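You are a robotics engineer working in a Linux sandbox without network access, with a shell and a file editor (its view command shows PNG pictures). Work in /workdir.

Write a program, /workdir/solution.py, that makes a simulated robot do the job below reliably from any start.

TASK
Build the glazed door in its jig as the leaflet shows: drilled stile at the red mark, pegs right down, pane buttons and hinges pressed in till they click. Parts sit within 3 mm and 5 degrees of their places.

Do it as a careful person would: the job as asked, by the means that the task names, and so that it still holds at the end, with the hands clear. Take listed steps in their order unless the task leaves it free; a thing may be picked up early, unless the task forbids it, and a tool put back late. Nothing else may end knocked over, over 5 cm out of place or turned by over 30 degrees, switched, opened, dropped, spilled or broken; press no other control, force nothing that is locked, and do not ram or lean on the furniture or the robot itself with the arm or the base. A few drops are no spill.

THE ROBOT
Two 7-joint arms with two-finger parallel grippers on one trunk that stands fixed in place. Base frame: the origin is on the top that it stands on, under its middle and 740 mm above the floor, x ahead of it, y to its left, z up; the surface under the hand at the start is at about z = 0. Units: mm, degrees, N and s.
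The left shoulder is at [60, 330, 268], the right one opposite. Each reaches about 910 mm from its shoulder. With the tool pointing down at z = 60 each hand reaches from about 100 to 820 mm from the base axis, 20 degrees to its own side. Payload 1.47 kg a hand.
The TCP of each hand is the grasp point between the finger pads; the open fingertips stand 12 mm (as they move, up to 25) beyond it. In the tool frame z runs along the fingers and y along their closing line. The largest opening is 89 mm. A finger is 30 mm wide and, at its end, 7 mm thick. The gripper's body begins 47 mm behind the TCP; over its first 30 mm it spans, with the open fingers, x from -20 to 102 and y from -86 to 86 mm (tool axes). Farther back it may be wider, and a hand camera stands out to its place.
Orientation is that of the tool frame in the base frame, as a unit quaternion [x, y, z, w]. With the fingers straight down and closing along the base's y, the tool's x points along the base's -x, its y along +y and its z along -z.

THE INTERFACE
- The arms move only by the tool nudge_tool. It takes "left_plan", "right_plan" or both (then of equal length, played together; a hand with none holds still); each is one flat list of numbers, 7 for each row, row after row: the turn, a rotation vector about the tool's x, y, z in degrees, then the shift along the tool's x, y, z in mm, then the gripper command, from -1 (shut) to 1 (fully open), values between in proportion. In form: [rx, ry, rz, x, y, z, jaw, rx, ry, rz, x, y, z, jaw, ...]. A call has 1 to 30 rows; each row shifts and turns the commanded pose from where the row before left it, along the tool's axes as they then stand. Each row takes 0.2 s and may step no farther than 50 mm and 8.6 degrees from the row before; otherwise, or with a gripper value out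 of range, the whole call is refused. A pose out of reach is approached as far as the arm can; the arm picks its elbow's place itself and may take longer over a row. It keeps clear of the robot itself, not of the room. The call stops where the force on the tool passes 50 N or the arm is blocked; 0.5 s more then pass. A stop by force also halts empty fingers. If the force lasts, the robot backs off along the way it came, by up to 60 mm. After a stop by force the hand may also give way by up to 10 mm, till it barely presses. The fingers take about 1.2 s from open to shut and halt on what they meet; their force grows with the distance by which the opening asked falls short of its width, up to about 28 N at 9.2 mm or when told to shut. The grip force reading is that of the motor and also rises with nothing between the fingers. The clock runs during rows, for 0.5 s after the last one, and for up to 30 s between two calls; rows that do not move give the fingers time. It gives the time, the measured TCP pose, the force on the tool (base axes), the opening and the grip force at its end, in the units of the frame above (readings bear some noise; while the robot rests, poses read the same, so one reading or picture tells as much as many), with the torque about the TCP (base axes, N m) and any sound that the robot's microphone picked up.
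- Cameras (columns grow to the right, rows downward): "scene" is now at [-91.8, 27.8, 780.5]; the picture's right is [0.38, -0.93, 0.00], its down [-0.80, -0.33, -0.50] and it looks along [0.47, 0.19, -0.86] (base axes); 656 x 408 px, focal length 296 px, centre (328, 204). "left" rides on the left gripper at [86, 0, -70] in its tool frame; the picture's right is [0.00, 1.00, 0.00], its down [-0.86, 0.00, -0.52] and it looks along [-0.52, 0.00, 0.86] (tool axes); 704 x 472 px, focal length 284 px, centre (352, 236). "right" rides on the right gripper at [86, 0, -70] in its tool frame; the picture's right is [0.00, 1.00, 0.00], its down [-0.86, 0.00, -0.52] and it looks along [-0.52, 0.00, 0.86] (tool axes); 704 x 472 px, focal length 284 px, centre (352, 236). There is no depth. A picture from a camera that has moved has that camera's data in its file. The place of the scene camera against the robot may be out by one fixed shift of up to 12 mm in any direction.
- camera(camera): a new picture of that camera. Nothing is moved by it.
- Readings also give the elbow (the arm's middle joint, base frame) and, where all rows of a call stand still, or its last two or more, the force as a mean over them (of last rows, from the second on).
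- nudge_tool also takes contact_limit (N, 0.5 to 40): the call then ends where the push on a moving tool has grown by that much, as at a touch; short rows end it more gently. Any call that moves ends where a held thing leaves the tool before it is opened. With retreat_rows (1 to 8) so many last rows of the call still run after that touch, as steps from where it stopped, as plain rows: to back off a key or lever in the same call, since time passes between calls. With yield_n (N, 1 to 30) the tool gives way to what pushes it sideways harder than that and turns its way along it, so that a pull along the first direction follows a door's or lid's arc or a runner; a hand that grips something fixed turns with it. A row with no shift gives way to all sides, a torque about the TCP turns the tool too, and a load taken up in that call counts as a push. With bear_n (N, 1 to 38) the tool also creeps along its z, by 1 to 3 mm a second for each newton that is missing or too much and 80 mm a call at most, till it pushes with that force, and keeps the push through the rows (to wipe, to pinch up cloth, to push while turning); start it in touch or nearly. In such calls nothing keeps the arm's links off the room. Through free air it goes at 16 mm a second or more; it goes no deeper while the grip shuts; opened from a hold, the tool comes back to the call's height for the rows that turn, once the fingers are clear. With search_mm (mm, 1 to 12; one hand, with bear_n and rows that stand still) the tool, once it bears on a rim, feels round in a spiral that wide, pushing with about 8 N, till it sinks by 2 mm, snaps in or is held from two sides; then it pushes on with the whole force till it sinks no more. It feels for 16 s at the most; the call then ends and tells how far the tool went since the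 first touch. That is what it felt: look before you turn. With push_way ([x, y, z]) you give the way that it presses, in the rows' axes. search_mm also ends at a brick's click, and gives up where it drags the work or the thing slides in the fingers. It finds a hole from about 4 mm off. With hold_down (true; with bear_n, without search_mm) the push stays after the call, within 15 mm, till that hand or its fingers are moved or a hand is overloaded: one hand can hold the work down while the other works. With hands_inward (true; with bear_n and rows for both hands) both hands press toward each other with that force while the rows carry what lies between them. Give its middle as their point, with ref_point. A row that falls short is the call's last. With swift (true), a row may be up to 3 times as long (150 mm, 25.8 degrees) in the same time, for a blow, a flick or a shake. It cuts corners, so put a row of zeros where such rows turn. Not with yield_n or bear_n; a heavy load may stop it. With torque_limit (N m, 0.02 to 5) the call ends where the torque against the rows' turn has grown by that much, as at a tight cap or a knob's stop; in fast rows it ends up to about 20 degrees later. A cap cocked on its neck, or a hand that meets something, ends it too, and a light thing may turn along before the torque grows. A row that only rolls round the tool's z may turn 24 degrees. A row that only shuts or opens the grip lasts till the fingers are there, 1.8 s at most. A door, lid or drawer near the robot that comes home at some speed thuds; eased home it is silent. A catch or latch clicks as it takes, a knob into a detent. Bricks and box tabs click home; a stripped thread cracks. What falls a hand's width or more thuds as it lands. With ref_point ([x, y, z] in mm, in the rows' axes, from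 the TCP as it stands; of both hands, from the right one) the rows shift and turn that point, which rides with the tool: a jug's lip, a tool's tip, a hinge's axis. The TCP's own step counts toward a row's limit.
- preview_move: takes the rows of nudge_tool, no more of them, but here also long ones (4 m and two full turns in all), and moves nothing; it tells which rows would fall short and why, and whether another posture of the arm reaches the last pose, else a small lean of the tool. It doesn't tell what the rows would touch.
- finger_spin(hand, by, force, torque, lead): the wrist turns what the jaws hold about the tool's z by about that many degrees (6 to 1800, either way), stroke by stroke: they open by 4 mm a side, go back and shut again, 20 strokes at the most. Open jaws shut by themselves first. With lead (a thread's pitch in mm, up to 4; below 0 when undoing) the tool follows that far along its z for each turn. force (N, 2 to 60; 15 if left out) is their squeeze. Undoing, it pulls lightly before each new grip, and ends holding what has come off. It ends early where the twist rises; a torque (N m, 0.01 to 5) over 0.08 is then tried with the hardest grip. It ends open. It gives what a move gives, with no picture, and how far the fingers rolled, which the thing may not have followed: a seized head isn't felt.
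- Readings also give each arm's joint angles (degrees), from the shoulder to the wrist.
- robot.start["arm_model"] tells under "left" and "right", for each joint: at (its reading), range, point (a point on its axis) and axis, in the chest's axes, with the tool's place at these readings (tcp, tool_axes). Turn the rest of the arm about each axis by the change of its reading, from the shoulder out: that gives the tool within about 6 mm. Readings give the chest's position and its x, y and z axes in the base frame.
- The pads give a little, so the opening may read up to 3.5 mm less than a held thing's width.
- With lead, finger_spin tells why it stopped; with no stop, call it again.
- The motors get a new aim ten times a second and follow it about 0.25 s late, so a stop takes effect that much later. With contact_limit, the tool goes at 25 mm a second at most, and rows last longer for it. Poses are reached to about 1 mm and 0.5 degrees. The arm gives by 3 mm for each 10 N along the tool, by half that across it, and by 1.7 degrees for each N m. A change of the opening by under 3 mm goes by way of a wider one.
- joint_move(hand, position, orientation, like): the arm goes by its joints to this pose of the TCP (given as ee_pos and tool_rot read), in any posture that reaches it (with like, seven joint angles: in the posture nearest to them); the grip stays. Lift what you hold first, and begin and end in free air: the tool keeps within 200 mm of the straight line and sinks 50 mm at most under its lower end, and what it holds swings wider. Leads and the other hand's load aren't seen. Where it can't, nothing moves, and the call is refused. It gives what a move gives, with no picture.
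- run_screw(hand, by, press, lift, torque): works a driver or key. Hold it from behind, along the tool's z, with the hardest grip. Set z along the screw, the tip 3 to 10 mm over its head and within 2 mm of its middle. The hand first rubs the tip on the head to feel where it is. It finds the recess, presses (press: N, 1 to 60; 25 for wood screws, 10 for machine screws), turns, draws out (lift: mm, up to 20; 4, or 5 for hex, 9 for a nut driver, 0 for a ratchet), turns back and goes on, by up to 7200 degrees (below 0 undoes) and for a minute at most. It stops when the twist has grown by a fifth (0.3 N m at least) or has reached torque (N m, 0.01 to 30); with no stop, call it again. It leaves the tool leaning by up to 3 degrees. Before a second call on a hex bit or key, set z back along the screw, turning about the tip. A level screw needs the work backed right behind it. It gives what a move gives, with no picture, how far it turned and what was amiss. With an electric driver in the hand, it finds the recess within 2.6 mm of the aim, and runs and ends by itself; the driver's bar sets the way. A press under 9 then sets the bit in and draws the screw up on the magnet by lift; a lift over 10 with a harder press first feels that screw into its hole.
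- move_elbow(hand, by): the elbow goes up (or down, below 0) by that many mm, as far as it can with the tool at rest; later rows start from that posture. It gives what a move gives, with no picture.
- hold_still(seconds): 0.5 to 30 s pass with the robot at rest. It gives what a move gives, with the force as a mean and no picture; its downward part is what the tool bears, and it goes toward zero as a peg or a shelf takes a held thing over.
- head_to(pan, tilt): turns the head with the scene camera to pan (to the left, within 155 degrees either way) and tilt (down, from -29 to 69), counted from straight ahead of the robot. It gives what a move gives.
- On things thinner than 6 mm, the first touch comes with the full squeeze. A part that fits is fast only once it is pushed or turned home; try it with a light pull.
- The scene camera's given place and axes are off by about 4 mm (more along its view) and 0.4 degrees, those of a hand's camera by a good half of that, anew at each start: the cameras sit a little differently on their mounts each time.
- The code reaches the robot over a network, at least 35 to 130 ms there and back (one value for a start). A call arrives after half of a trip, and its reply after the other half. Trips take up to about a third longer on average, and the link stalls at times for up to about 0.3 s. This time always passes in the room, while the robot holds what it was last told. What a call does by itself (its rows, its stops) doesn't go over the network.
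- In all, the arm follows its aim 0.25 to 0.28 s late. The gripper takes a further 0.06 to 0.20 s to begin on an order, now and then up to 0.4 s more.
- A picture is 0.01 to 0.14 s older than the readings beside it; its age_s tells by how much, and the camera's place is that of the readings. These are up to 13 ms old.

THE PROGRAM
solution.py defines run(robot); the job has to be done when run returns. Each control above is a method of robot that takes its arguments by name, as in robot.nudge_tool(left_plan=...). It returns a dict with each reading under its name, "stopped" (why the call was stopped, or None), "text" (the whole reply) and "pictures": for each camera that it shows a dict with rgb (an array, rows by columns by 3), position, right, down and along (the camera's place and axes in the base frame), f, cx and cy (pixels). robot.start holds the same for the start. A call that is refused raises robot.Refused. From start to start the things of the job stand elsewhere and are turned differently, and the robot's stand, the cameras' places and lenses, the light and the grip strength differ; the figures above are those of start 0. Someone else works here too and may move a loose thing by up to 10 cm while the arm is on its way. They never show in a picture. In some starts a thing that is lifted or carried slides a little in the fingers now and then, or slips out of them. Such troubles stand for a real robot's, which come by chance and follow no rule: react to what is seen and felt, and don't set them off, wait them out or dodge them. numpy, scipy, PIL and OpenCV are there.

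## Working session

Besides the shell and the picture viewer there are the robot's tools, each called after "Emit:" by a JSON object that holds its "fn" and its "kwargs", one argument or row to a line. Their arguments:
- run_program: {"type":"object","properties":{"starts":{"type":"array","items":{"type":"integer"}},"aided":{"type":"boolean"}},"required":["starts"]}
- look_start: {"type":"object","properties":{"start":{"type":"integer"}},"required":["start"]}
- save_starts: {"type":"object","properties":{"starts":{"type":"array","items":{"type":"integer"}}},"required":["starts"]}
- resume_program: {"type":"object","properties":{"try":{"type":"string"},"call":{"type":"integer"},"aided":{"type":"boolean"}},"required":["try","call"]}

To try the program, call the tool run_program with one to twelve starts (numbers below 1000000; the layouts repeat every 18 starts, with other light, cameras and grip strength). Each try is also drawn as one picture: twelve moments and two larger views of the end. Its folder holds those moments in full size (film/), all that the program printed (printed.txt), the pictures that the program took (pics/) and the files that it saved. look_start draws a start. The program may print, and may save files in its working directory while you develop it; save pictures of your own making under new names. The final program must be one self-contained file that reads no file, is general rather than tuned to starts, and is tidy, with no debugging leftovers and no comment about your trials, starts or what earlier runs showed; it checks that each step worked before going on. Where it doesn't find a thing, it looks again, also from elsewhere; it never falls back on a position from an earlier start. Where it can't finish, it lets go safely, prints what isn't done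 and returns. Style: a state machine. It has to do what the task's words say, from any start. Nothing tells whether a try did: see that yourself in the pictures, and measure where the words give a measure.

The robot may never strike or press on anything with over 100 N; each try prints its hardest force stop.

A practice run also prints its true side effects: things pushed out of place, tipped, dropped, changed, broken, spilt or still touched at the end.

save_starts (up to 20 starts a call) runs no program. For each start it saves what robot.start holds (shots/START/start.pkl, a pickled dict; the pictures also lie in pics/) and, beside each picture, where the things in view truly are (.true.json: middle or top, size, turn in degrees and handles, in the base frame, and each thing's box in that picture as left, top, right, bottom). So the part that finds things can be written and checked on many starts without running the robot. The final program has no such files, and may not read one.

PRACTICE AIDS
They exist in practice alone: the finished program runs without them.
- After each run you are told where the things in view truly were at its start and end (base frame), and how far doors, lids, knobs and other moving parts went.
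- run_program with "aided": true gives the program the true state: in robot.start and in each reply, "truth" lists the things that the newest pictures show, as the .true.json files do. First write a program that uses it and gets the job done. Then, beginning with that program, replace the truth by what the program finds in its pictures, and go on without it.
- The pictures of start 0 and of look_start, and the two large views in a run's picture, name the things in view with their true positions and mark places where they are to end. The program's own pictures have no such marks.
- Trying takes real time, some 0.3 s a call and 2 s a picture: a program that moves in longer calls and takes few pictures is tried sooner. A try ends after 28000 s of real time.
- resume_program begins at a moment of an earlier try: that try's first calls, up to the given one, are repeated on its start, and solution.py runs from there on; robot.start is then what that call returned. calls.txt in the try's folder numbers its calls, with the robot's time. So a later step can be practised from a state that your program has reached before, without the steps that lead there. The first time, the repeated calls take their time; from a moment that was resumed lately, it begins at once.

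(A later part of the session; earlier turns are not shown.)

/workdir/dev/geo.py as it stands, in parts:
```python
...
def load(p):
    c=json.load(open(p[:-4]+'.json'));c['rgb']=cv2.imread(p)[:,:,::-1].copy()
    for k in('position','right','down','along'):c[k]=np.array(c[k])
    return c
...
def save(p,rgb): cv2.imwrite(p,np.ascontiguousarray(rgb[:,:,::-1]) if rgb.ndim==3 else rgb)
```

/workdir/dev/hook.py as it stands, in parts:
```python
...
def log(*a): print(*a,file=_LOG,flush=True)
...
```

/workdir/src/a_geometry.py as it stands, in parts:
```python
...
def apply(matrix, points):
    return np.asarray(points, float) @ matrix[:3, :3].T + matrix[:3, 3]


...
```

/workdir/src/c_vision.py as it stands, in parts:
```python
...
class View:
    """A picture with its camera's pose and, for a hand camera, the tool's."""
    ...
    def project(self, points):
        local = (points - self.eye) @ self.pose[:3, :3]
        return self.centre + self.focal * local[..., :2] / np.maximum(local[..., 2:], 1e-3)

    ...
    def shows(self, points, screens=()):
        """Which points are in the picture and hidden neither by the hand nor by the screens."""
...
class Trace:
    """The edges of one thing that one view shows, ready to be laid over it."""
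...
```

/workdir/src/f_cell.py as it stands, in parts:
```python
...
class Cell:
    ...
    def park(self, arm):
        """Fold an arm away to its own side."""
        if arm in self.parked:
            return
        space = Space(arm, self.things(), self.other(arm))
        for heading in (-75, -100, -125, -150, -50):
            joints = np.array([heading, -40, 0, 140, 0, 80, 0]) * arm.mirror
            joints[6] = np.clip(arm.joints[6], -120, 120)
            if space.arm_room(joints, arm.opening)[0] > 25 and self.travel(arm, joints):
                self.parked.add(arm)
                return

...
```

```bash
cd /workdir && cat dev/hook.py dev/x1.py dev/mock.py dev/build.py dev/show.py dev/geo.py; ls runs runs/006_start19; cat runs/006_start19/log.txt | cut -c1-200 | head -30
```

```text
import pickle as _pk, time as _tm
np.set_printoptions(suppress=True,precision=2,linewidth=220)
_T0=_tm.time();_NV=[0];_NC=[0];_LOG=open('log.txt','w')
def log(*a): print(*a,file=_LOG,flush=True)
def P(T): return f'{np.round(T[:3,3],1)} r{np.round(vector_of(T),1)}'
_look=Arm.look
def _look2(self):
    v=_look(self);v.n=_NV[0]-1
    with open('views.pkl','ab') as f:_pk.dump(dict(n=v.n,tool=v.tool,mount=self.mount,opening=self.opening,side=self.side),f)
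    return v
Arm.look=_look2
class Spy:
    def __init__(s,r): s.r=r;s.start=r.start;s.Refused=r.Refused;s.truth=r.start.get('truth')
    def __getattr__(s,n):
        if n.startswith('_'): raise AttributeError(n)
        def f(**k):
            try: d=getattr(s.r,n)(**k)
            except s.Refused as e: log('  REFUSED',n,str(e)[:200],k.get('hand'),np.round(k.get('position',0)),np.round(k.get('like',0)));raise
            _NC[0]+=1;s.truth=d.get('truth')
            if n=='camera': log(f'  #{_NC[0]} pic {_NV[0]} {k["camera"]}');_NV[0]+=1;return d
            h=k.get('hand') or ('left' if 'left_plan' in k else 'right')
            if h+'_ee_pos' not in d: log(f'  #{_NC[0]}',n,d['text'][:200]);return d
            ex=[l for l in d['text'].split('\n') if not l.startswith(('left_','right_','time','chest','head')) and 'joints allow' not in l]
            o={a:b for a,b in k.items() if a not in('hand','position','orientation','like','left_plan','right_plan')}
            log(f'  #{_NC[0]} t{d["time"]} r{_tm.time()-_T0:.0f} {n[:5]} {h[0]}',d[h+'_ee_pos'],'F',d[h+'_ft_force'],'w',d[h+'_grip_width'],np.round(d[h+'_joint angles']).astype(int) if n=='joint_move' else '',o or '',' | '.join(ex)[:330])
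            return d
        return f
def run(robot):
    robot=Spy(robot);c=Cell(robot)
    fits=[find_jig(a.view_of(robot.start['pictures'][a.side])) for a in c.arms]
    c.jig=max([f for f in fits if f],key=lambda f:f.score*f.share).pose;c.jig[2,3]=0
    arms=sorted(c.arms,key=lambda a:length(a.shoulder-c.jig[:3,3]))
    for i,a in enumerate(arms):
        vs=c.calibrate(a,i==0)
        print(a.side,len(vs),'jig',c.jig[:3,3],yaw_of(c.jig),'mount',(a.mount-MOUNT)[:3,3],vector_of(a.mount@inverse(MOUNT)),a.offset)
        for v in vs:
            f=Fit(JIG,c.jig,[v],(5,5,5,0,0,5),(2,1));log('   ',f.pose[:3,3]-c.jig[:3,3],'%.2f %.2f'%(yaw_of(f.pose)-yaw_of(c.jig),f.score))
        for x,y in [(-150,-330),(180,-350),(-200,0),(-150,380),(180,420),(30,620)]:
            t=apply(c.jig,(x,y,0))
            if min(c.arms,key=lambda b:abs(length((b.shoulder-t)[:2])-300)) is a:
                v=c.look_at(t,380,[a]);log('survey',x,y,v and v.eye)
        if a.side=='right': c.look_at(apply(c.jig,(150,-110,10)),230,[a])
    _pk.dump((c.jig,[a.mount for a in c.arms],[a.offset for a in c.arms]),open('cal.pkl','wb'))
    if robot.truth is None: return
    a=arms[0];c.take_turn(a);T=c.jig@pose((-10,0,90),pointing(-90))
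    c.travel(a,Space(a,c.things()).posture(T,89)[0],T)
    def ms(tag):
        v=a.look();f=Fit(JIG,c.jig,[v],(5,5,5,0,0,5),(2,1));true=c.jig@inverse(f.pose)@v.tool
        print(tag,'vis',true[:3,3]-a.aim[:3,3],'%.2f'%vector_of(true@inverse(a.aim))[2],'cam',v.tool[:3,3]-a.aim[:3,3],vector_of(v.tool@inverse(a.aim)),'ee',a.pose[:3,3]-a.aim[:3,3],a.joints[[0,2,6]])
    ms('jm')
    for d,k in [((0,0,-30,0,0,0),{}),((0,0,0,0,0,0),{}),((0,0,-3,0,0,0),{}),((.3,0,-2,0,0,0),{}),((0,.3,2,0,0,.15),{}),((0,0,-2,0,0,.15),{}),((0,0,10,0,0,0),dict(pace=2)),((0,0,-10,0,0,0),dict(pace=4,rest=2)),((0,0,10,0,0,0),dict(rest=2)),((0,0,-10,0,0,0),dict(pace=2,contact_limit=5)),((0,0,10,0,0,0),dict(pace=.5)),((.6,0,0,0,0,0),{}),((.6,0,0,0,0,0),{}),((0,1.2,0,0,0,0),{}),((0,-1.5,0,0,0,0),{}),((0,0,0,0,0,.7),{}),((0,0,5,0,0,0),{}),((0,0,-5,0,0,0),{})]:
        a.slide(moved(a.aim,np.array(d,float)),**k);ms(str(d)+str(k))
    for d in[(.3,0,0,0,0,0),(0,.3,0,0,0,0),(0,0,-2,0,0,0)]:
        a.swing(a.joints,moved(a.aim,np.array(d,float)));ms('jm'+str(d))
    for w in(89,66,54,44,20,8,0):
        a.slide(c.jig@pose((0,0,45),pointing(-90)));a.grip(w)
        a.slide(raised(a.aim,BED+tip_of(w)+3-45));a.slide(raised(a.aim,-8),pace=.6,contact_limit=2,rest=2)
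        z=a.pose[2,3];F=a.force[2];a.note(robot.hold_still(seconds=1))
        print('touch',a.opening,'%.2f'%tip_of(a.opening),z-BED,F,a.look().tool[2,3]-BED,a.force,a.stopped)
    a.slide(raised(a.aim,100))
    for p in[(200,0,30),(0,0,30),(0,0,45)]:
        try: a.swing(a.joints,c.jig@pose(p,pointing(-90)));print(p,a.stopped,a.pose[:3,3])
        except robot.Refused as e: print(p,e)
import pickle,sys
sys.path.insert(0,'/workdir/src')
import numpy as np
class Mock:
    class Refused(Exception): pass
    def __init__(s,n,verbose=True): s.start=pickle.load(open(f'/workdir/shots/{n}/start.pkl','rb'));s.d=dict(s.start);s.verbose=verbose
    def joint_move(s,hand,position,orientation,like):
        if s.verbose: print('jm',hand,np.round(position),np.round(like))
        s.d.update({hand+'_ee_pos':position,hand+'_tool_rot':orientation,hand+'_joint angles':like});return s.d
import glob,re,sys
# build.py [devfile ...]  -> /workdir/solution.py
out=''
for f in sorted(glob.glob('/workdir/src/[a-z]_*.py')):
    t=re.sub(r'^from [a-z]_\w+ import \*\n','',open(f).read(),flags=re.M).strip('\n')
    out+=t+'\n\n\n'
for f in sys.argv[1:]: out+=open('/workdir/dev/'+f).read()+'\n'
open('/workdir/solution.py','w').write(out.rstrip('\n')+'\n')
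compile(out,'solution.py','exec')
import sys
from geo import *
# show.py run scale cols ids...
run=glob.glob(f'../runs/{sys.argv[1]}*')[0];sc=float(sys.argv[2]);cols=int(sys.argv[3])
ims=[]
for k in sys.argv[4:]:
    crop=None
    if ':' in k: k,crop=k.split(':');crop=[int(x) for x in crop.split(',')]
    p=sorted(glob.glob(f'{run}/pics/{int(k):03d}_*.png'))[0]
    im=load(p)['rgb']
    if crop: im=im[crop[1]:crop[3],crop[0]:crop[2]]
    im=cv2.resize(im,None,fx=sc,fy=sc,interpolation=cv2.INTER_CUBIC if sc>1 else cv2.INTER_AREA)
    cv2.putText(im,k,(3,16),0,0.6,(255,0,0),2);ims.append(im)
H=max(i.shape[0] for i in ims);W=max(i.shape[1] for i in ims)
ims=[np.pad(i,((0,H-i.shape[0]),(0,W-i.shape[1]),(0,0))) for i in ims]
while len(ims)%cols: ims.append(ims[0]*0)
save('../view/v.png',np.vstack([np.hstack(ims[i:i+cols]) for i in range(0,len(ims),cols)]))
import numpy as np, pickle, json, cv2, glob, os
def ray(c,u,v):
    d=np.array(c['along'])+np.array(c['right'])*(u-c['cx'])/c['f']+np.array(c['down'])*(v-c['cy'])/c['f']
    return np.array(c['position'],float),d/np.linalg.norm(d)
def tri(obs):
    A=np.zeros((3,3));b=np.zeros(3)
    for c,u,v in obs:
        o,d=ray(c,u,v);M=np.eye(3)-np.outer(d,d);A+=M;b+=M@o
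    return np.linalg.solve(A,b)
def onz(c,u,v,z):
    o,d=ray(c,u,v);return o+d*(z-o[2])/d[2]
def proj(c,P):
    P=np.asarray(P,float)-np.array(c['position'])
    z=P@np.array(c['along'])
    return np.stack([c['cx']+c['f']*(P@np.array(c['right']))/z,c['cy']+c['f']*(P@np.array(c['down']))/z],-1)
def load(p):
    c=json.load(open(p[:-4]+'.json'));c['rgb']=cv2.imread(p)[:,:,::-1].copy()
    for k in('position','right','down','along'):c[k]=np.array(c[k])
    return c
def ortho(c,x0,x1,y0,y1,z,s=3):
    "x up, y left"
    xs=np.arange(x1,x0,-1/s);ys=np.arange(y1,y0,-1/s)
    Y,X=np.meshgrid(ys,xs)
    uv=proj(c,np.stack([X,Y,np.full_like(X,z)],-1)).astype(np.float32)-0.5
    return cv2.remap(c['rgb'],uv[...,0],uv[...,1],cv2.INTER_CUBIC)
def save(p,rgb): cv2.imwrite(p,np.ascontiguousarray(rgb[:,:,::-1]) if rgb.ndim==3 else rgb)
runs:
002_start1
003_start0
004_start0
005_start0
006_start19
006_start21
006_start22
006_start25
006_start28
006_start32

runs/006_start19:
cal.pkl
calls.txt
film
film.png
log.txt
pics
printed.txt
solution.py
views.pkl
  #1 t4.0 r2 joint r [132.0, -598.9, 296.0] F [0.2, -0.2, -0.1] w 89.0 [ -71  -40   -3  140   -2   80 -118]  
  #2 t10.3 r5 joint l [253.1, 9.9, 172.3] F [0.4, -0.1, -0.7] w 88.9 [ 52  -7  13 133 -11  64 134]  
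  #3 pic 0 left
  #4 t12.1 r8 joint l [220.9, 46.8, 112.0] F [-0.1, -0.4, -0.1] w 88.9 [ 59 -18   9 158 -19  40  96]  
  #5 pic 1 left
  #6 t15.7 r10 joint l [264.2, 114.8, 172.4] F [-0.2, -0.1, 0.1] w 88.9 [ 45 -43  -4 166   8  45 -39]  
  #7 pic 2 left
  #8 t18.8 r13 joint l [335.3, 53.8, 111.7] F [-1.1, -1.6, 0.0] w 88.9 [  20    4   21  132    8   57 -150]  
  #9 pic 3 left
    [ 0.13  0.09 -0.38] -0.01 0.79
    [-0.16 -0.02 -0.17] 0.02 0.80
    [ 0.04 -0.21 -0.03] -0.01 0.78
    [-0.12  0.09  0.39] 0.00 0.83
    [ 0.26 -0.59 -0.95] -0.01 0.70
  #10 t24.5 r18 joint l [105.6, 60.2, 293.4] F [-0.3, -0.8, -0.2] w 88.9 [ 63 -42  13 141   9  81  71]  
  #11 pic 4 left
survey -200 0 [189.71  60.24 365.11]
  REFUSED joint_move it found no way there; nothing moved left [130. 389. 290.] [ 16. -89.  -1. 156. -17. 116.  99.]
  #12 t26.1 r20 joint l [185.7, 238.4, 309.9] F [0.9, -0.4, 0.3] w 88.9 [ 41 -66   5 149  -5  98  86]  
  REFUSED joint_move it found no way there; nothing moved left [130. 389. 290.] [ 16. -89.  -1. 156. -17. 116.  99.]
  REFUSED joint_move it found no way there; nothing moved left [130. 389. 290.] [ 16. -89.  -1. 156. -17. 116.  99.]
  REFUSED joint_move it found no way there; nothing moved left [130. 389. 290.] [ 16. -89.  -1. 156. -17. 116.  99.]
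  REFUSED joint_move it found no way there; nothing moved left [155. 396. 290.] [  5. -75.  -3. 154. -16. 109. 120.]
  #13 t27.8 r21 joint l [190.6, 324.8, 300.1] F [-0.4, 0.2, -0.1] w 88.9 [ 22 -70   2 151 -10 104 102]  
  REFUSED joint_move it found no way there; nothing moved left [155. 396. 290.] [  5. -75.  -3. 154. -16. 109. 120.]
  REFUSED joint_move it found no way there; nothing moved left [155. 396. 290.] [  5. -75.  -3. 154. -16. 109. 120.]
  REFUSED joint_move it found no way there; nothing moved left [155. 396. 290.] [  5. -75.  -3. 154. -16. 109. 120.]
  REFUSED joint_move it found no way there; nothing moved left [104. 396. 290.] [   2. -103.   -0.  157.  -15.  117.   54.]
  REFUSED joint_move it found no way there; nothing moved left [149. 369. 302.] [ 12. -87.   1. 154. -13. 111.  78.]
  REFUSED joint_move it found no way there; nothing moved left [104. 396. 290.] [   2. -103.   -0.  157.  -15.  117.   54.]
```

View /workdir/start0/pics/000_scene.png

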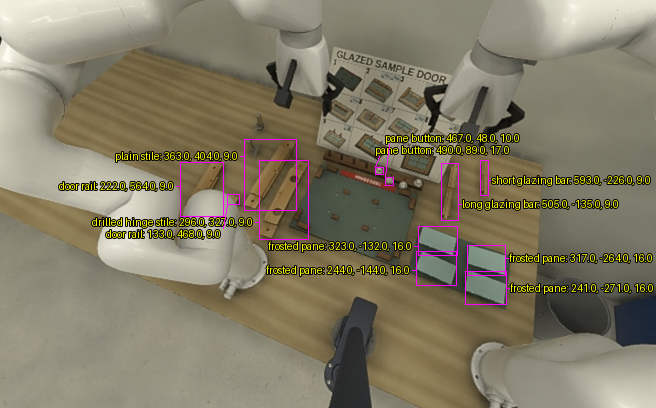

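```bash
cd /workdir && for s in 19 21 28; do echo == $s; grep -v "^    \[" runs/006_start$s/log.txt | grep -v pic | awk '!seen[$0]++' | sed 's/it found no way there; nothing moved//; s/F \[.*\] w//' | cut -c1-120 | grep -n "" | sed -n 12,34p; done | head -75; python3 - <<'E'
import pickle
s=pickle.load(open('/workdir/shots/0/start.pkl','rb'))
print(s['arm_model']['left']['range'], s['arm_model']['left']['point'][:2])
E
```

```text
== 19
12:  REFUSED joint_move  left [104. 396. 290.] [   2. -103.   -0.  157.  -15.  117.   54.]
13:  REFUSED joint_move  left [149. 369. 302.] [ 12. -87.   1. 154. -13. 111.  78.]
14:survey -150 380 None
15:  #14 t30.4 r23 joint l [433.9, 435.8, 289.8]  88.9 [-14 -25   3 134 -11  62  54]  
16:survey 180 420 [464.79 490.33 380.99]
17:  #16 t32.0 r25 joint l [308.1, 629.6, 290.2]  88.9 [-35 -26  -8 135 -16  62  54]  
18:survey 30 620 [308.03 691.77 380.53]
19:  #18 t34.8 r28 joint l [238.9, 116.5, 296.1]  88.9 [ 49 -40   1 140   0  80  53]  
20:  #19 t38.5 r30 joint r [451.4, -371.9, 270.8]  89.0 [ -3 -10  -1 120  -4  78  22]  
21:  REFUSED joint_move  right [284. 116. 172.] [ 66.  20.   0.  99.  -5.  75. 162.]
22:  #20 t40.8 r32 joint r [455.6, -115.2, 230.6]  89.0 [ 30   5   1 109  -4  76  92]  
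23:  REFUSED joint_move  right [250.  63. 124.] [ 54.   2.  10. 133.  -1.  45.  69.]
24:  #21 t42.9 r34 joint r [368.5, -4.1, 173.1]  89.0 [ 38   4  10 121  -3  61  81]  
25:  #22 t46.4 r36 joint r [275.2, 4.8, 172.2]  89.0 [ 58 -18  -4 149  11  37 -39]  
26:  REFUSED joint_move  right [303. -15. 272.] [ 48. -18.   2. 129.   5.  66. -86.]
27:  #24 t49.8 r39 joint r [335.6, 75.6, 111.7]  89.0 [  44   21    8  109    7   63 -147]  
28:  #26 t51.7 r41 joint r [330.8, -3.1, 271.0]  89.0 [  41   -7    8  117    4   74 -147]  
29:  REFUSED joint_move  right [182.  48. 324.] [ 79. -15.  -3. 116.  -6.  80. 126.]
30:  #27 t53.1 r43 joint r [320.5, -62.3, 331.4]  89.0 [  39  -21    5  121    2   79 -148]  
31:  REFUSED joint_move  right [284. -19. 283.] [  51.  -24.    4.  133.   -2.   64. -149.]
32:  REFUSED joint_move  right [ 156. -314.  290.] [  -3.  -74.   -7.  153.    6.  109. -123.]
33:  #28 t56.0 r45 joint r [265.7, -247.5, 334.5]  89.0 [  20  -48   -2  137    4   94 -134]  
34:  #29 t57.5 r46 joint r [173.9, -295.5, 290.1]  89.0 [   9  -65   -5  150    5  106 -141]  
== 21
12:  REFUSED joint_move  left [104. 396. 290.] [   2. -103.   -0.  157.  -15.  117.   54.]
13:  REFUSED joint_move  left [149. 369. 303.] [ 12. -87.   1. 154. -13. 111.  78.]
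14:survey -150 380 None
15:  #14 t29.6 r23 joint l [434.1, 436.7, 289.9]  88.9 [-14 -25   3 134 -11  62  54]  
16:survey 180 420 [464.83 494.29 381.14]
17:  #16 t31.1 r24 joint l [308.7, 629.8, 290.4]  88.9 [-35 -26  -8 135 -17  62  54]  
18:survey 30 620 [307.23 694.66 381.94]
19:  #18 t33.8 r26 joint l [238.3, 116.6, 296.6]  88.9 [ 49 -40   1 140   0  80  54]  
20:  #19 t37.5 r29 joint r [451.5, -371.7, 271.0]  88.9 [ -4 -10   0 119  -3  78  22]  
21:  REFUSED joint_move  right [284. 116. 172.] [ 66.  19.   0.  99.  -5.  75. 162.]
22:  #20 t39.8 r30 joint r [455.5, -114.7, 230.9]  88.9 [ 29   5   2 109  -4  77  92]  
23:  REFUSED joint_move  right [250.  62. 124.] [ 54.   2.  10. 133.  -1.  45.  69.]
24:  #21 t42.4 r32 joint r [369.0, -4.2, 173.4]  88.9 [ 37   4  11 121  -3  61  81]  
25:  #22 t46.6 r35 joint r [275.6, 4.4, 172.0]  88.9 [ 57 -18  -3 149  12  36 -40]  
26:  REFUSED joint_move  right [304. -15. 271.] [ 47. -18.   2. 129.   5.  66. -86.]
27:  #24 t49.9 r38 joint r [336.4, 76.1, 112.0]  88.9 [  45   21    8  108    7   63 -147]  
28:  #26 t52.1 r40 joint r [330.8, -2.0, 271.7]  88.9 [  41   -7    7  116    4   74 -147]  
29:  REFUSED joint_move  right [181.  48. 324.] [ 79. -15.  -3. 116.  -6.  80. 126.]
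30:  #27 t53.5 r41 joint r [319.0, -60.7, 332.3]  88.9 [  39  -21    5  121    3   80 -148]  
31:  REFUSED joint_move  right [283. -18. 283.] [  51.  -24.    4.  133.   -2.   64. -149.]
32:  REFUSED joint_move  right [ 156. -314.  290.] [  -3.  -74.   -7.  153.    6.  109. -123.]
33:  #28 t56.5 r44 joint r [264.8, -246.8, 335.8]  88.9 [  20  -48   -2  137    4   94 -134]  
34:  #29 t57.9 r45 joint r [174.1, -295.3, 289.7]  88.9 [   9  -65   -5  150    5  106 -141]  
== 28
12:  #14 t25.1 r20 joint l [154.8, 433.8, 290.0]  88.9 [-26 -72 -22 151  -6 101 -94]  
13:survey -150 380 [186.39 378.05 377.39]
14:  #16 t27.2 r22 joint l [466.4, 454.8, 289.9]  88.9 [-16 -18  -6 128  11  61 -56]  
15:survey 180 420 [521.94 422.15 377.29]
16:  #18 t28.8 r24 joint l [315.7, 604.8, 290.0]  88.9 [-46 -32  -3 140   4  57 -20]  
17:survey 30 620 [372.15 636.44 377.49]
18:  #20 t31.6 r26 joint l [238.7, 116.8, 296.6]  88.9 [ 49 -40   1 140   0  80 -21]  
19:  #21 t34.8 r28 joint r [427.4, -395.2, 257.0]  88.7 [-11 -16   6 128  -9  73   9]  
20:  REFUSED joint_move  right [305.  60. 172.] [ 49.   9.  15. 115. -15.  66. 135.]
21:  #22 t37.0 r30 joint r [443.6, -161.5, 219.5]  88.7 [ 16  -4  14 122 -12  70  72]  
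22:  REFUSED joint_move  right [324.  65. 172.] [ 65.  13.  -5. 108.  -8.  71. 147.]
23:  #23 t38.8 r31 joint r [401.5, -40.8, 198.4]  88.7 [ 39   5   6 115 -10  70 110]  
24:  REFUSED joint_move  right [343.  64. 172.] [ 57.  17.  -1. 103.  -5.  74. 162.]
25:  #24 t40.3 r33 joint r [376.4, 13.2, 186.2]  88.7 [ 43  11   8 109  -9  72 137]  
26:  #25 t45.1 r36 joint r [317.7, -44.7, 171.8]  88.7 [ 50 -20  -5 151  10  37 -39]  
27:  #27 t47.8 r38 joint r [386.3, -3.5, 112.2]  88.7 [  35   14    5  119   13   57 -135]  
28:  #29 t51.0 r41 joint r [319.7, -36.4, 288.2]  88.7 [ 44 -17   4 125   0  72 -22]  
29:  REFUSED joint_move  right [280.  27. 242.] [ 55. -12.  10. 128. -15.  62.  90.]
30:  REFUSED joint_move  right [304.  -6. 264.] [ 50. -15.   7. 127.  -7.  67.  34.]
31:  REFUSED joint_move  right [288.  43. 242.] [ 77.  -4. -11. 120. -16.  69. 111.]
32:  REFUSED joint_move  right [308.   2. 266.] [ 61. -11.  -3. 122.  -8.  71.  44.]
33:  REFUSED joint_move  right [338.   7. 248.] [ 51.  -7.  -0. 121.  -0.  66.  69.]
34:  #30 t53.1 r43 joint r [329.6, -14.3, 270.0]  88.7 [ 44 -12   5 123   0  69  23]  
[[-175.0, 175.0], [-116.0, 118.0], [-175.0, 175.0], [-3.0, 181.0], [-175.0, 175.0], [-95.0, 178.0], [-175.0, 175.0]] [[60.0, 330.0, 0.0], [60.0, 330.0, 0.0]]
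```

```bash
cd /workdir && python3 - <<'E'
import re
p='src/f_cell.py';t=open(p).read()
t=t.replace("np.array([heading, -40, 0, 140, 0, 80, 0]) * arm.mirror","np.array([heading, -40, 0, 140, 0, 80, 0.0])")
open(p,'w').write(t)
E
cd dev; ls ../runs/006_start28/pics/*.png | tr '\n' ' ' | sed 's#../runs/006_start28/pics/##g'; python3 show.py 006_start28 0.72 2 $(ls ../runs/006_start28/pics/*.png | sed 's#.*/##; s/_.*//' | sed -n '9,10p;15,18p' | sed 's/^0*//')
```

```text
000_left.png 000_right.png 000_scene.png 004_left.png 006_left.png 009_left.png 011_left.png 013_left.png 026_left.png 029_left.png 031_left.png 052_right.png 055_right.png 092_right.png 094_right.png 
```

View /workdir/view/v.png

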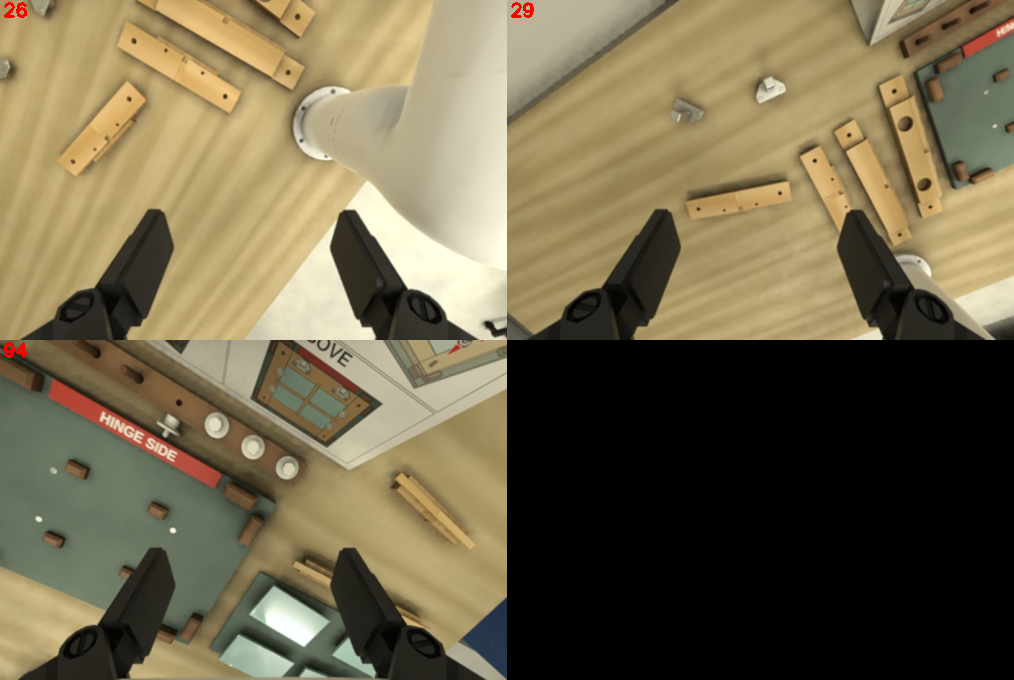

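```bash
cd /workdir/dev && cat > rv.py <<'E'
import sys,glob,pickle;sys.path.insert(0,'/workdir/src')
import importlib,os
for _f in sorted(glob.glob('/workdir/src/[a-z]_*.py')):
    try: globals().update({k:v for k,v in vars(importlib.import_module(os.path.basename(_f)[:-3])).items() if not k.startswith('__')})
    except Exception as e: print('import',_f,repr(e))
from geo import load,save
np.set_printoptions(suppress=True,precision=2,linewidth=200)
def rundir(r): return sorted(glob.glob(f'/workdir/runs/{r}') or glob.glob(f'/workdir/runs/{r}*'))[0]
def unpickle(p):
    out=[]
    with open(p,'rb') as f:
        while True:
            try: out.append(pickle.load(f))
            except EOFError: return out
def views(r,only=None):
    d=rundir(r);ps=[p for p in sorted(glob.glob(d+'/pics/*.png'),key=lambda p:int(os.path.basename(p).split('_')[0])) if not os.path.basename(p).startswith('000')];out=[]
    for m in unpickle(d+'/views.pkl'):
        if only is not None and m['n'] not in only: continue
        v=View(load(ps[m['n']]),m['tool'],m['mount'],m['opening']);v.n=m['n'];v.side=m['side'];v.file=ps[m['n']];out.append(v)
    return out
def sheet(ims,cols,p='/workdir/view/v.png'):
    H=max(i.shape[0] for i in ims);W=max(i.shape[1] for i in ims)
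    ims=[np.pad(i,((0,H-i.shape[0]),(0,W-i.shape[1]),(0,0))) for i in ims]
    while len(ims)%cols: ims.append(ims[0]*0)
    save(p,np.vstack([np.hstack(ims[i:i+cols]) for i in range(0,len(ims),cols)]))
def overlay(v,things,sc=1,crop=None,label=None,screens=()):
    x0,y0,x1,y1=crop or (0,0,v.rgb.shape[1],v.rgb.shape[0])
    im=cv2.resize(v.rgb[y0:y1,x0:x1],None,fx=sc,fy=sc,interpolation=cv2.INTER_CUBIC if sc>1 else cv2.INTER_AREA)
    for i,(s,p) in enumerate(things):
        t=Trace(v,s,p,screens)
        for u in (v.project(apply(p,t.points))-(x0,y0)+.5)*sc-.5:
            if 0<=u[0]<im.shape[1]-1 and 0<=u[1]<im.shape[0]-1: im[int(u[1]+.5),int(u[0]+.5)]=[(255,0,0),(0,0,255),(255,0,255),(0,255,255)][i%4]
    if label: cv2.putText(im,label,(2,12),0,0.42,(255,0,0),1)
    return im
def around(v,p,r):
    u=v.project(np.asarray(p,float)).astype(int);u=np.clip(u,r,np.array(v.rgb.shape[1::-1])-r);return (u[0]-r,u[1]-r,u[0]+r,u[1]+r)
E
cat > t1.py <<'E'
from rv import *
ims=[]
for r,k in [('006_start28',2),('006_start19',1),('006_start22',0),('006_start25',1)]:
    v=views(r)[k]
    L=np.log(cv2.GaussianBlur(v.rgb.astype(np.float32),(0,0),1.2)+5)
    a=L[...,0]-L[...,1];b=L[...,1]-L[...,2]
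    m=(b>.2)&(L[...,0]>4.3);a0,b0=np.median(a[m]),np.median(b[m]);print(a0,b0)
    h=(a-a0)-0.15*(b-b0)
    g=lambda x:np.repeat(np.clip(x,0,255).astype(np.uint8)[...,None],3,2)
    ims+=[cv2.resize(i,None,fx=.55,fy=.55,interpolation=cv2.INTER_AREA) for i in(v.rgb,g(100+h*1200),g(160+(b-b0)*300))]
sheet(ims,3)
E
python3 t1.py
```

```text
0.121622324 0.3726604
0.10535669 0.3683324
0.1218102 0.38045526
0.118412495 0.34375763
```

View /workdir/view/v.png

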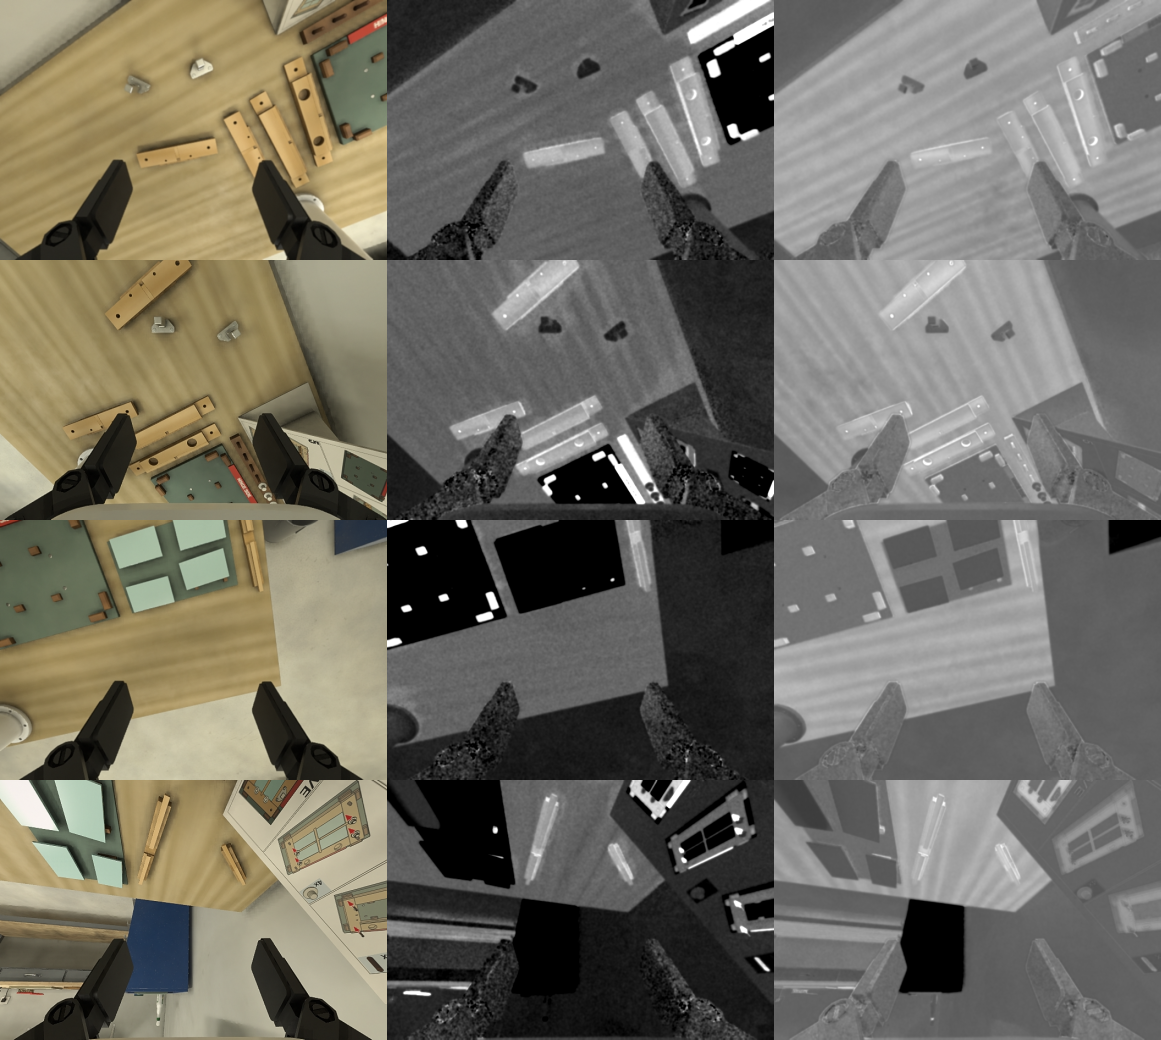

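```bash
cd /workdir/dev && cat > t1.py <<'E'
from rv import *
import json
print(json.load(open(glob.glob('../shots/1/**/*scene.true.json',recursive=True)[0]))[:1] if 0 else '')
def truth(n):
    out={}
    for p in glob.glob(f'../shots/{n}/**/*.true.json',recursive=True):
        j=json.load(open(p));j=j['things'] if isinstance(j,dict) else j
        for t in j:
            c=t.get('middle') or t.get('centre') or t.get('center')
            if c: out[(t['name'],*c)]=t
    return out
for r in ['005_start0','006_start19','006_start21','006_start22','006_start25','006_start28','006_start32']:
    n=int(r.split('start')[1])%18;jig=pickle.load(open(rundir(r)+'/cal.pkl','rb'))[0];T=truth(n)
    pts={'green':apply(jig,[(x,y,12) for x in(-80,0,80) for y in(-100,-20,20,100)]),'rack':apply(jig,[(160,y,14) for y in(0,42,84,126)]),'peg':apply(jig,[(160,y,33) for y in(21,63,105,147)]),
     'pane':[k[1:] for k in T if 'frosted' in k[0]],'butt':[np.add(k[1:],(0,0,5)) for k in T if 'button' in k[0]],'wood':[np.add(k[1:],(0,0,5)) for k in T if 'stile' in k[0] or 'rail' in k[0] or ' bar' in k[0]]}
    for v in views(r)[-2:]:
        L=np.log(cv2.GaussianBlur(v.rgb.astype(np.float32),(0,0),1.)+5)
        F=np.dstack([L[...,0]-L[...,1],L[...,1]-L[...,2],L[...,1]])
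        m=(F[...,1]>.25)&(L[...,0]>4.3)&(F[...,0]>.05)&(F[...,0]<.17);f0=np.median(F[m],0);s=f'{r[-2:]}{v.side[0]} tab{f0} p70 {np.percentile(L[...,1],70):.2f}'
        for k,p in pts.items():
            p=np.array(p,float).reshape(-1,3);p=p[v.shows(p)]
            if len(p): u=v.project(p).round().astype(int);s+=f' {k}{np.round(100*(np.median(F[u[:,1],u[:,0]],0)-f0)).astype(int)}'
        print(' '.join(s.split()))
E
python3 t1.py; cat tr.py | head -14
```

```text
t0l tab[0.1 0.31 5.07] p70 4.55 green[-21 -14 -57] butt[ -4 -17 -7]
t0l tab[0.1 0.31 5.05] p70 4.53 green[-21 -14 -56] butt[ -4 -16 -3]
19r tab[0.13 0.34 5. ] p70 5.09 green[-22 -18 -18] pane[-24 -25 30] wood[ 8 10 4]
19r tab[0.14 0.35 4.93] p70 4.97 green[-22 -18 -20] rack[ 15 4 -39] pane[-25 -25 20] butt[ -9 -22 45] wood[ 12 14 -19]
21r tab[0.16 0.36 5.1 ] p70 5.18 green[-22 -17 -19] pane[-24 -24 26] wood[ 9 13 -1]
21r tab[0.16 0.36 5.02] p70 5.01 green[-22 -17 -21] rack[ 16 4 -41] pane[-25 -24 16] butt[ -8 -21 34] wood[10 12 -8]
22l tab[0.1 0.4 5.03] p70 5.11
22l tab[0.1 0.4 5.05] p70 5.13 green[-21 -19 -24] rack[ 14 -1 -58] peg[ 22 9 -119] wood[ 8 11 9]
25l tab[0.09 0.35 4.95] p70 5.05
25l tab[0.09 0.35 5.09] p70 5.15 green[-21 -19 -21] rack[ 14 0 -59] peg[ 20 5 -117] wood[ 8 11 7]
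28r tab[0.11 0.36 5.06] p70 5.12 green[-22 -17 -21] rack[ 22 10 -105] peg[ 21 9 -106] pane[-24 -25 33] butt[ -8 -20 18] wood[ 9 13 -9]
28r tab[0.11 0.36 5.02] p70 5.03 green[-22 -18 -24] rack[ 16 4 -45] peg[ 22 6 -98] pane[-19 -27 39] butt[ -8 -19 12] wood[ 8 14 8]
32l tab[0.09 0.34 5. ] p70 5.10 wood[ 9 11 5]
32l tab[0.09 0.34 4.96] p70 5.00 wood[ 9 11 5]
import json
for s in range(18):
    th={}
    for c in ['scene','left','right']:
        for t in json.load(open(f'shots/{s}/pics/000_{c}.true.json'))['things']:
            th[(t['name'],tuple(t['centre']))]=t
    out=[];seen={}
    for k in sorted(th):
        n=k[0]; seen[n]=seen.get(n,0)+1
        if n in('corner peg','frosted pane') and seen[n]>1: continue
        n=''.join(w[:4].capitalize() for w in n.split())
        out.append(f"{n}({k[1][0]:.0f},{k[1][1]:.0f},{k[1][2]:.0f};{th[k]['yaw']:.0f}"+(f",t{th[k]['tilt']}" if th[k]['tilt'] else '')+")")
    print(s,' '.join(out))
```

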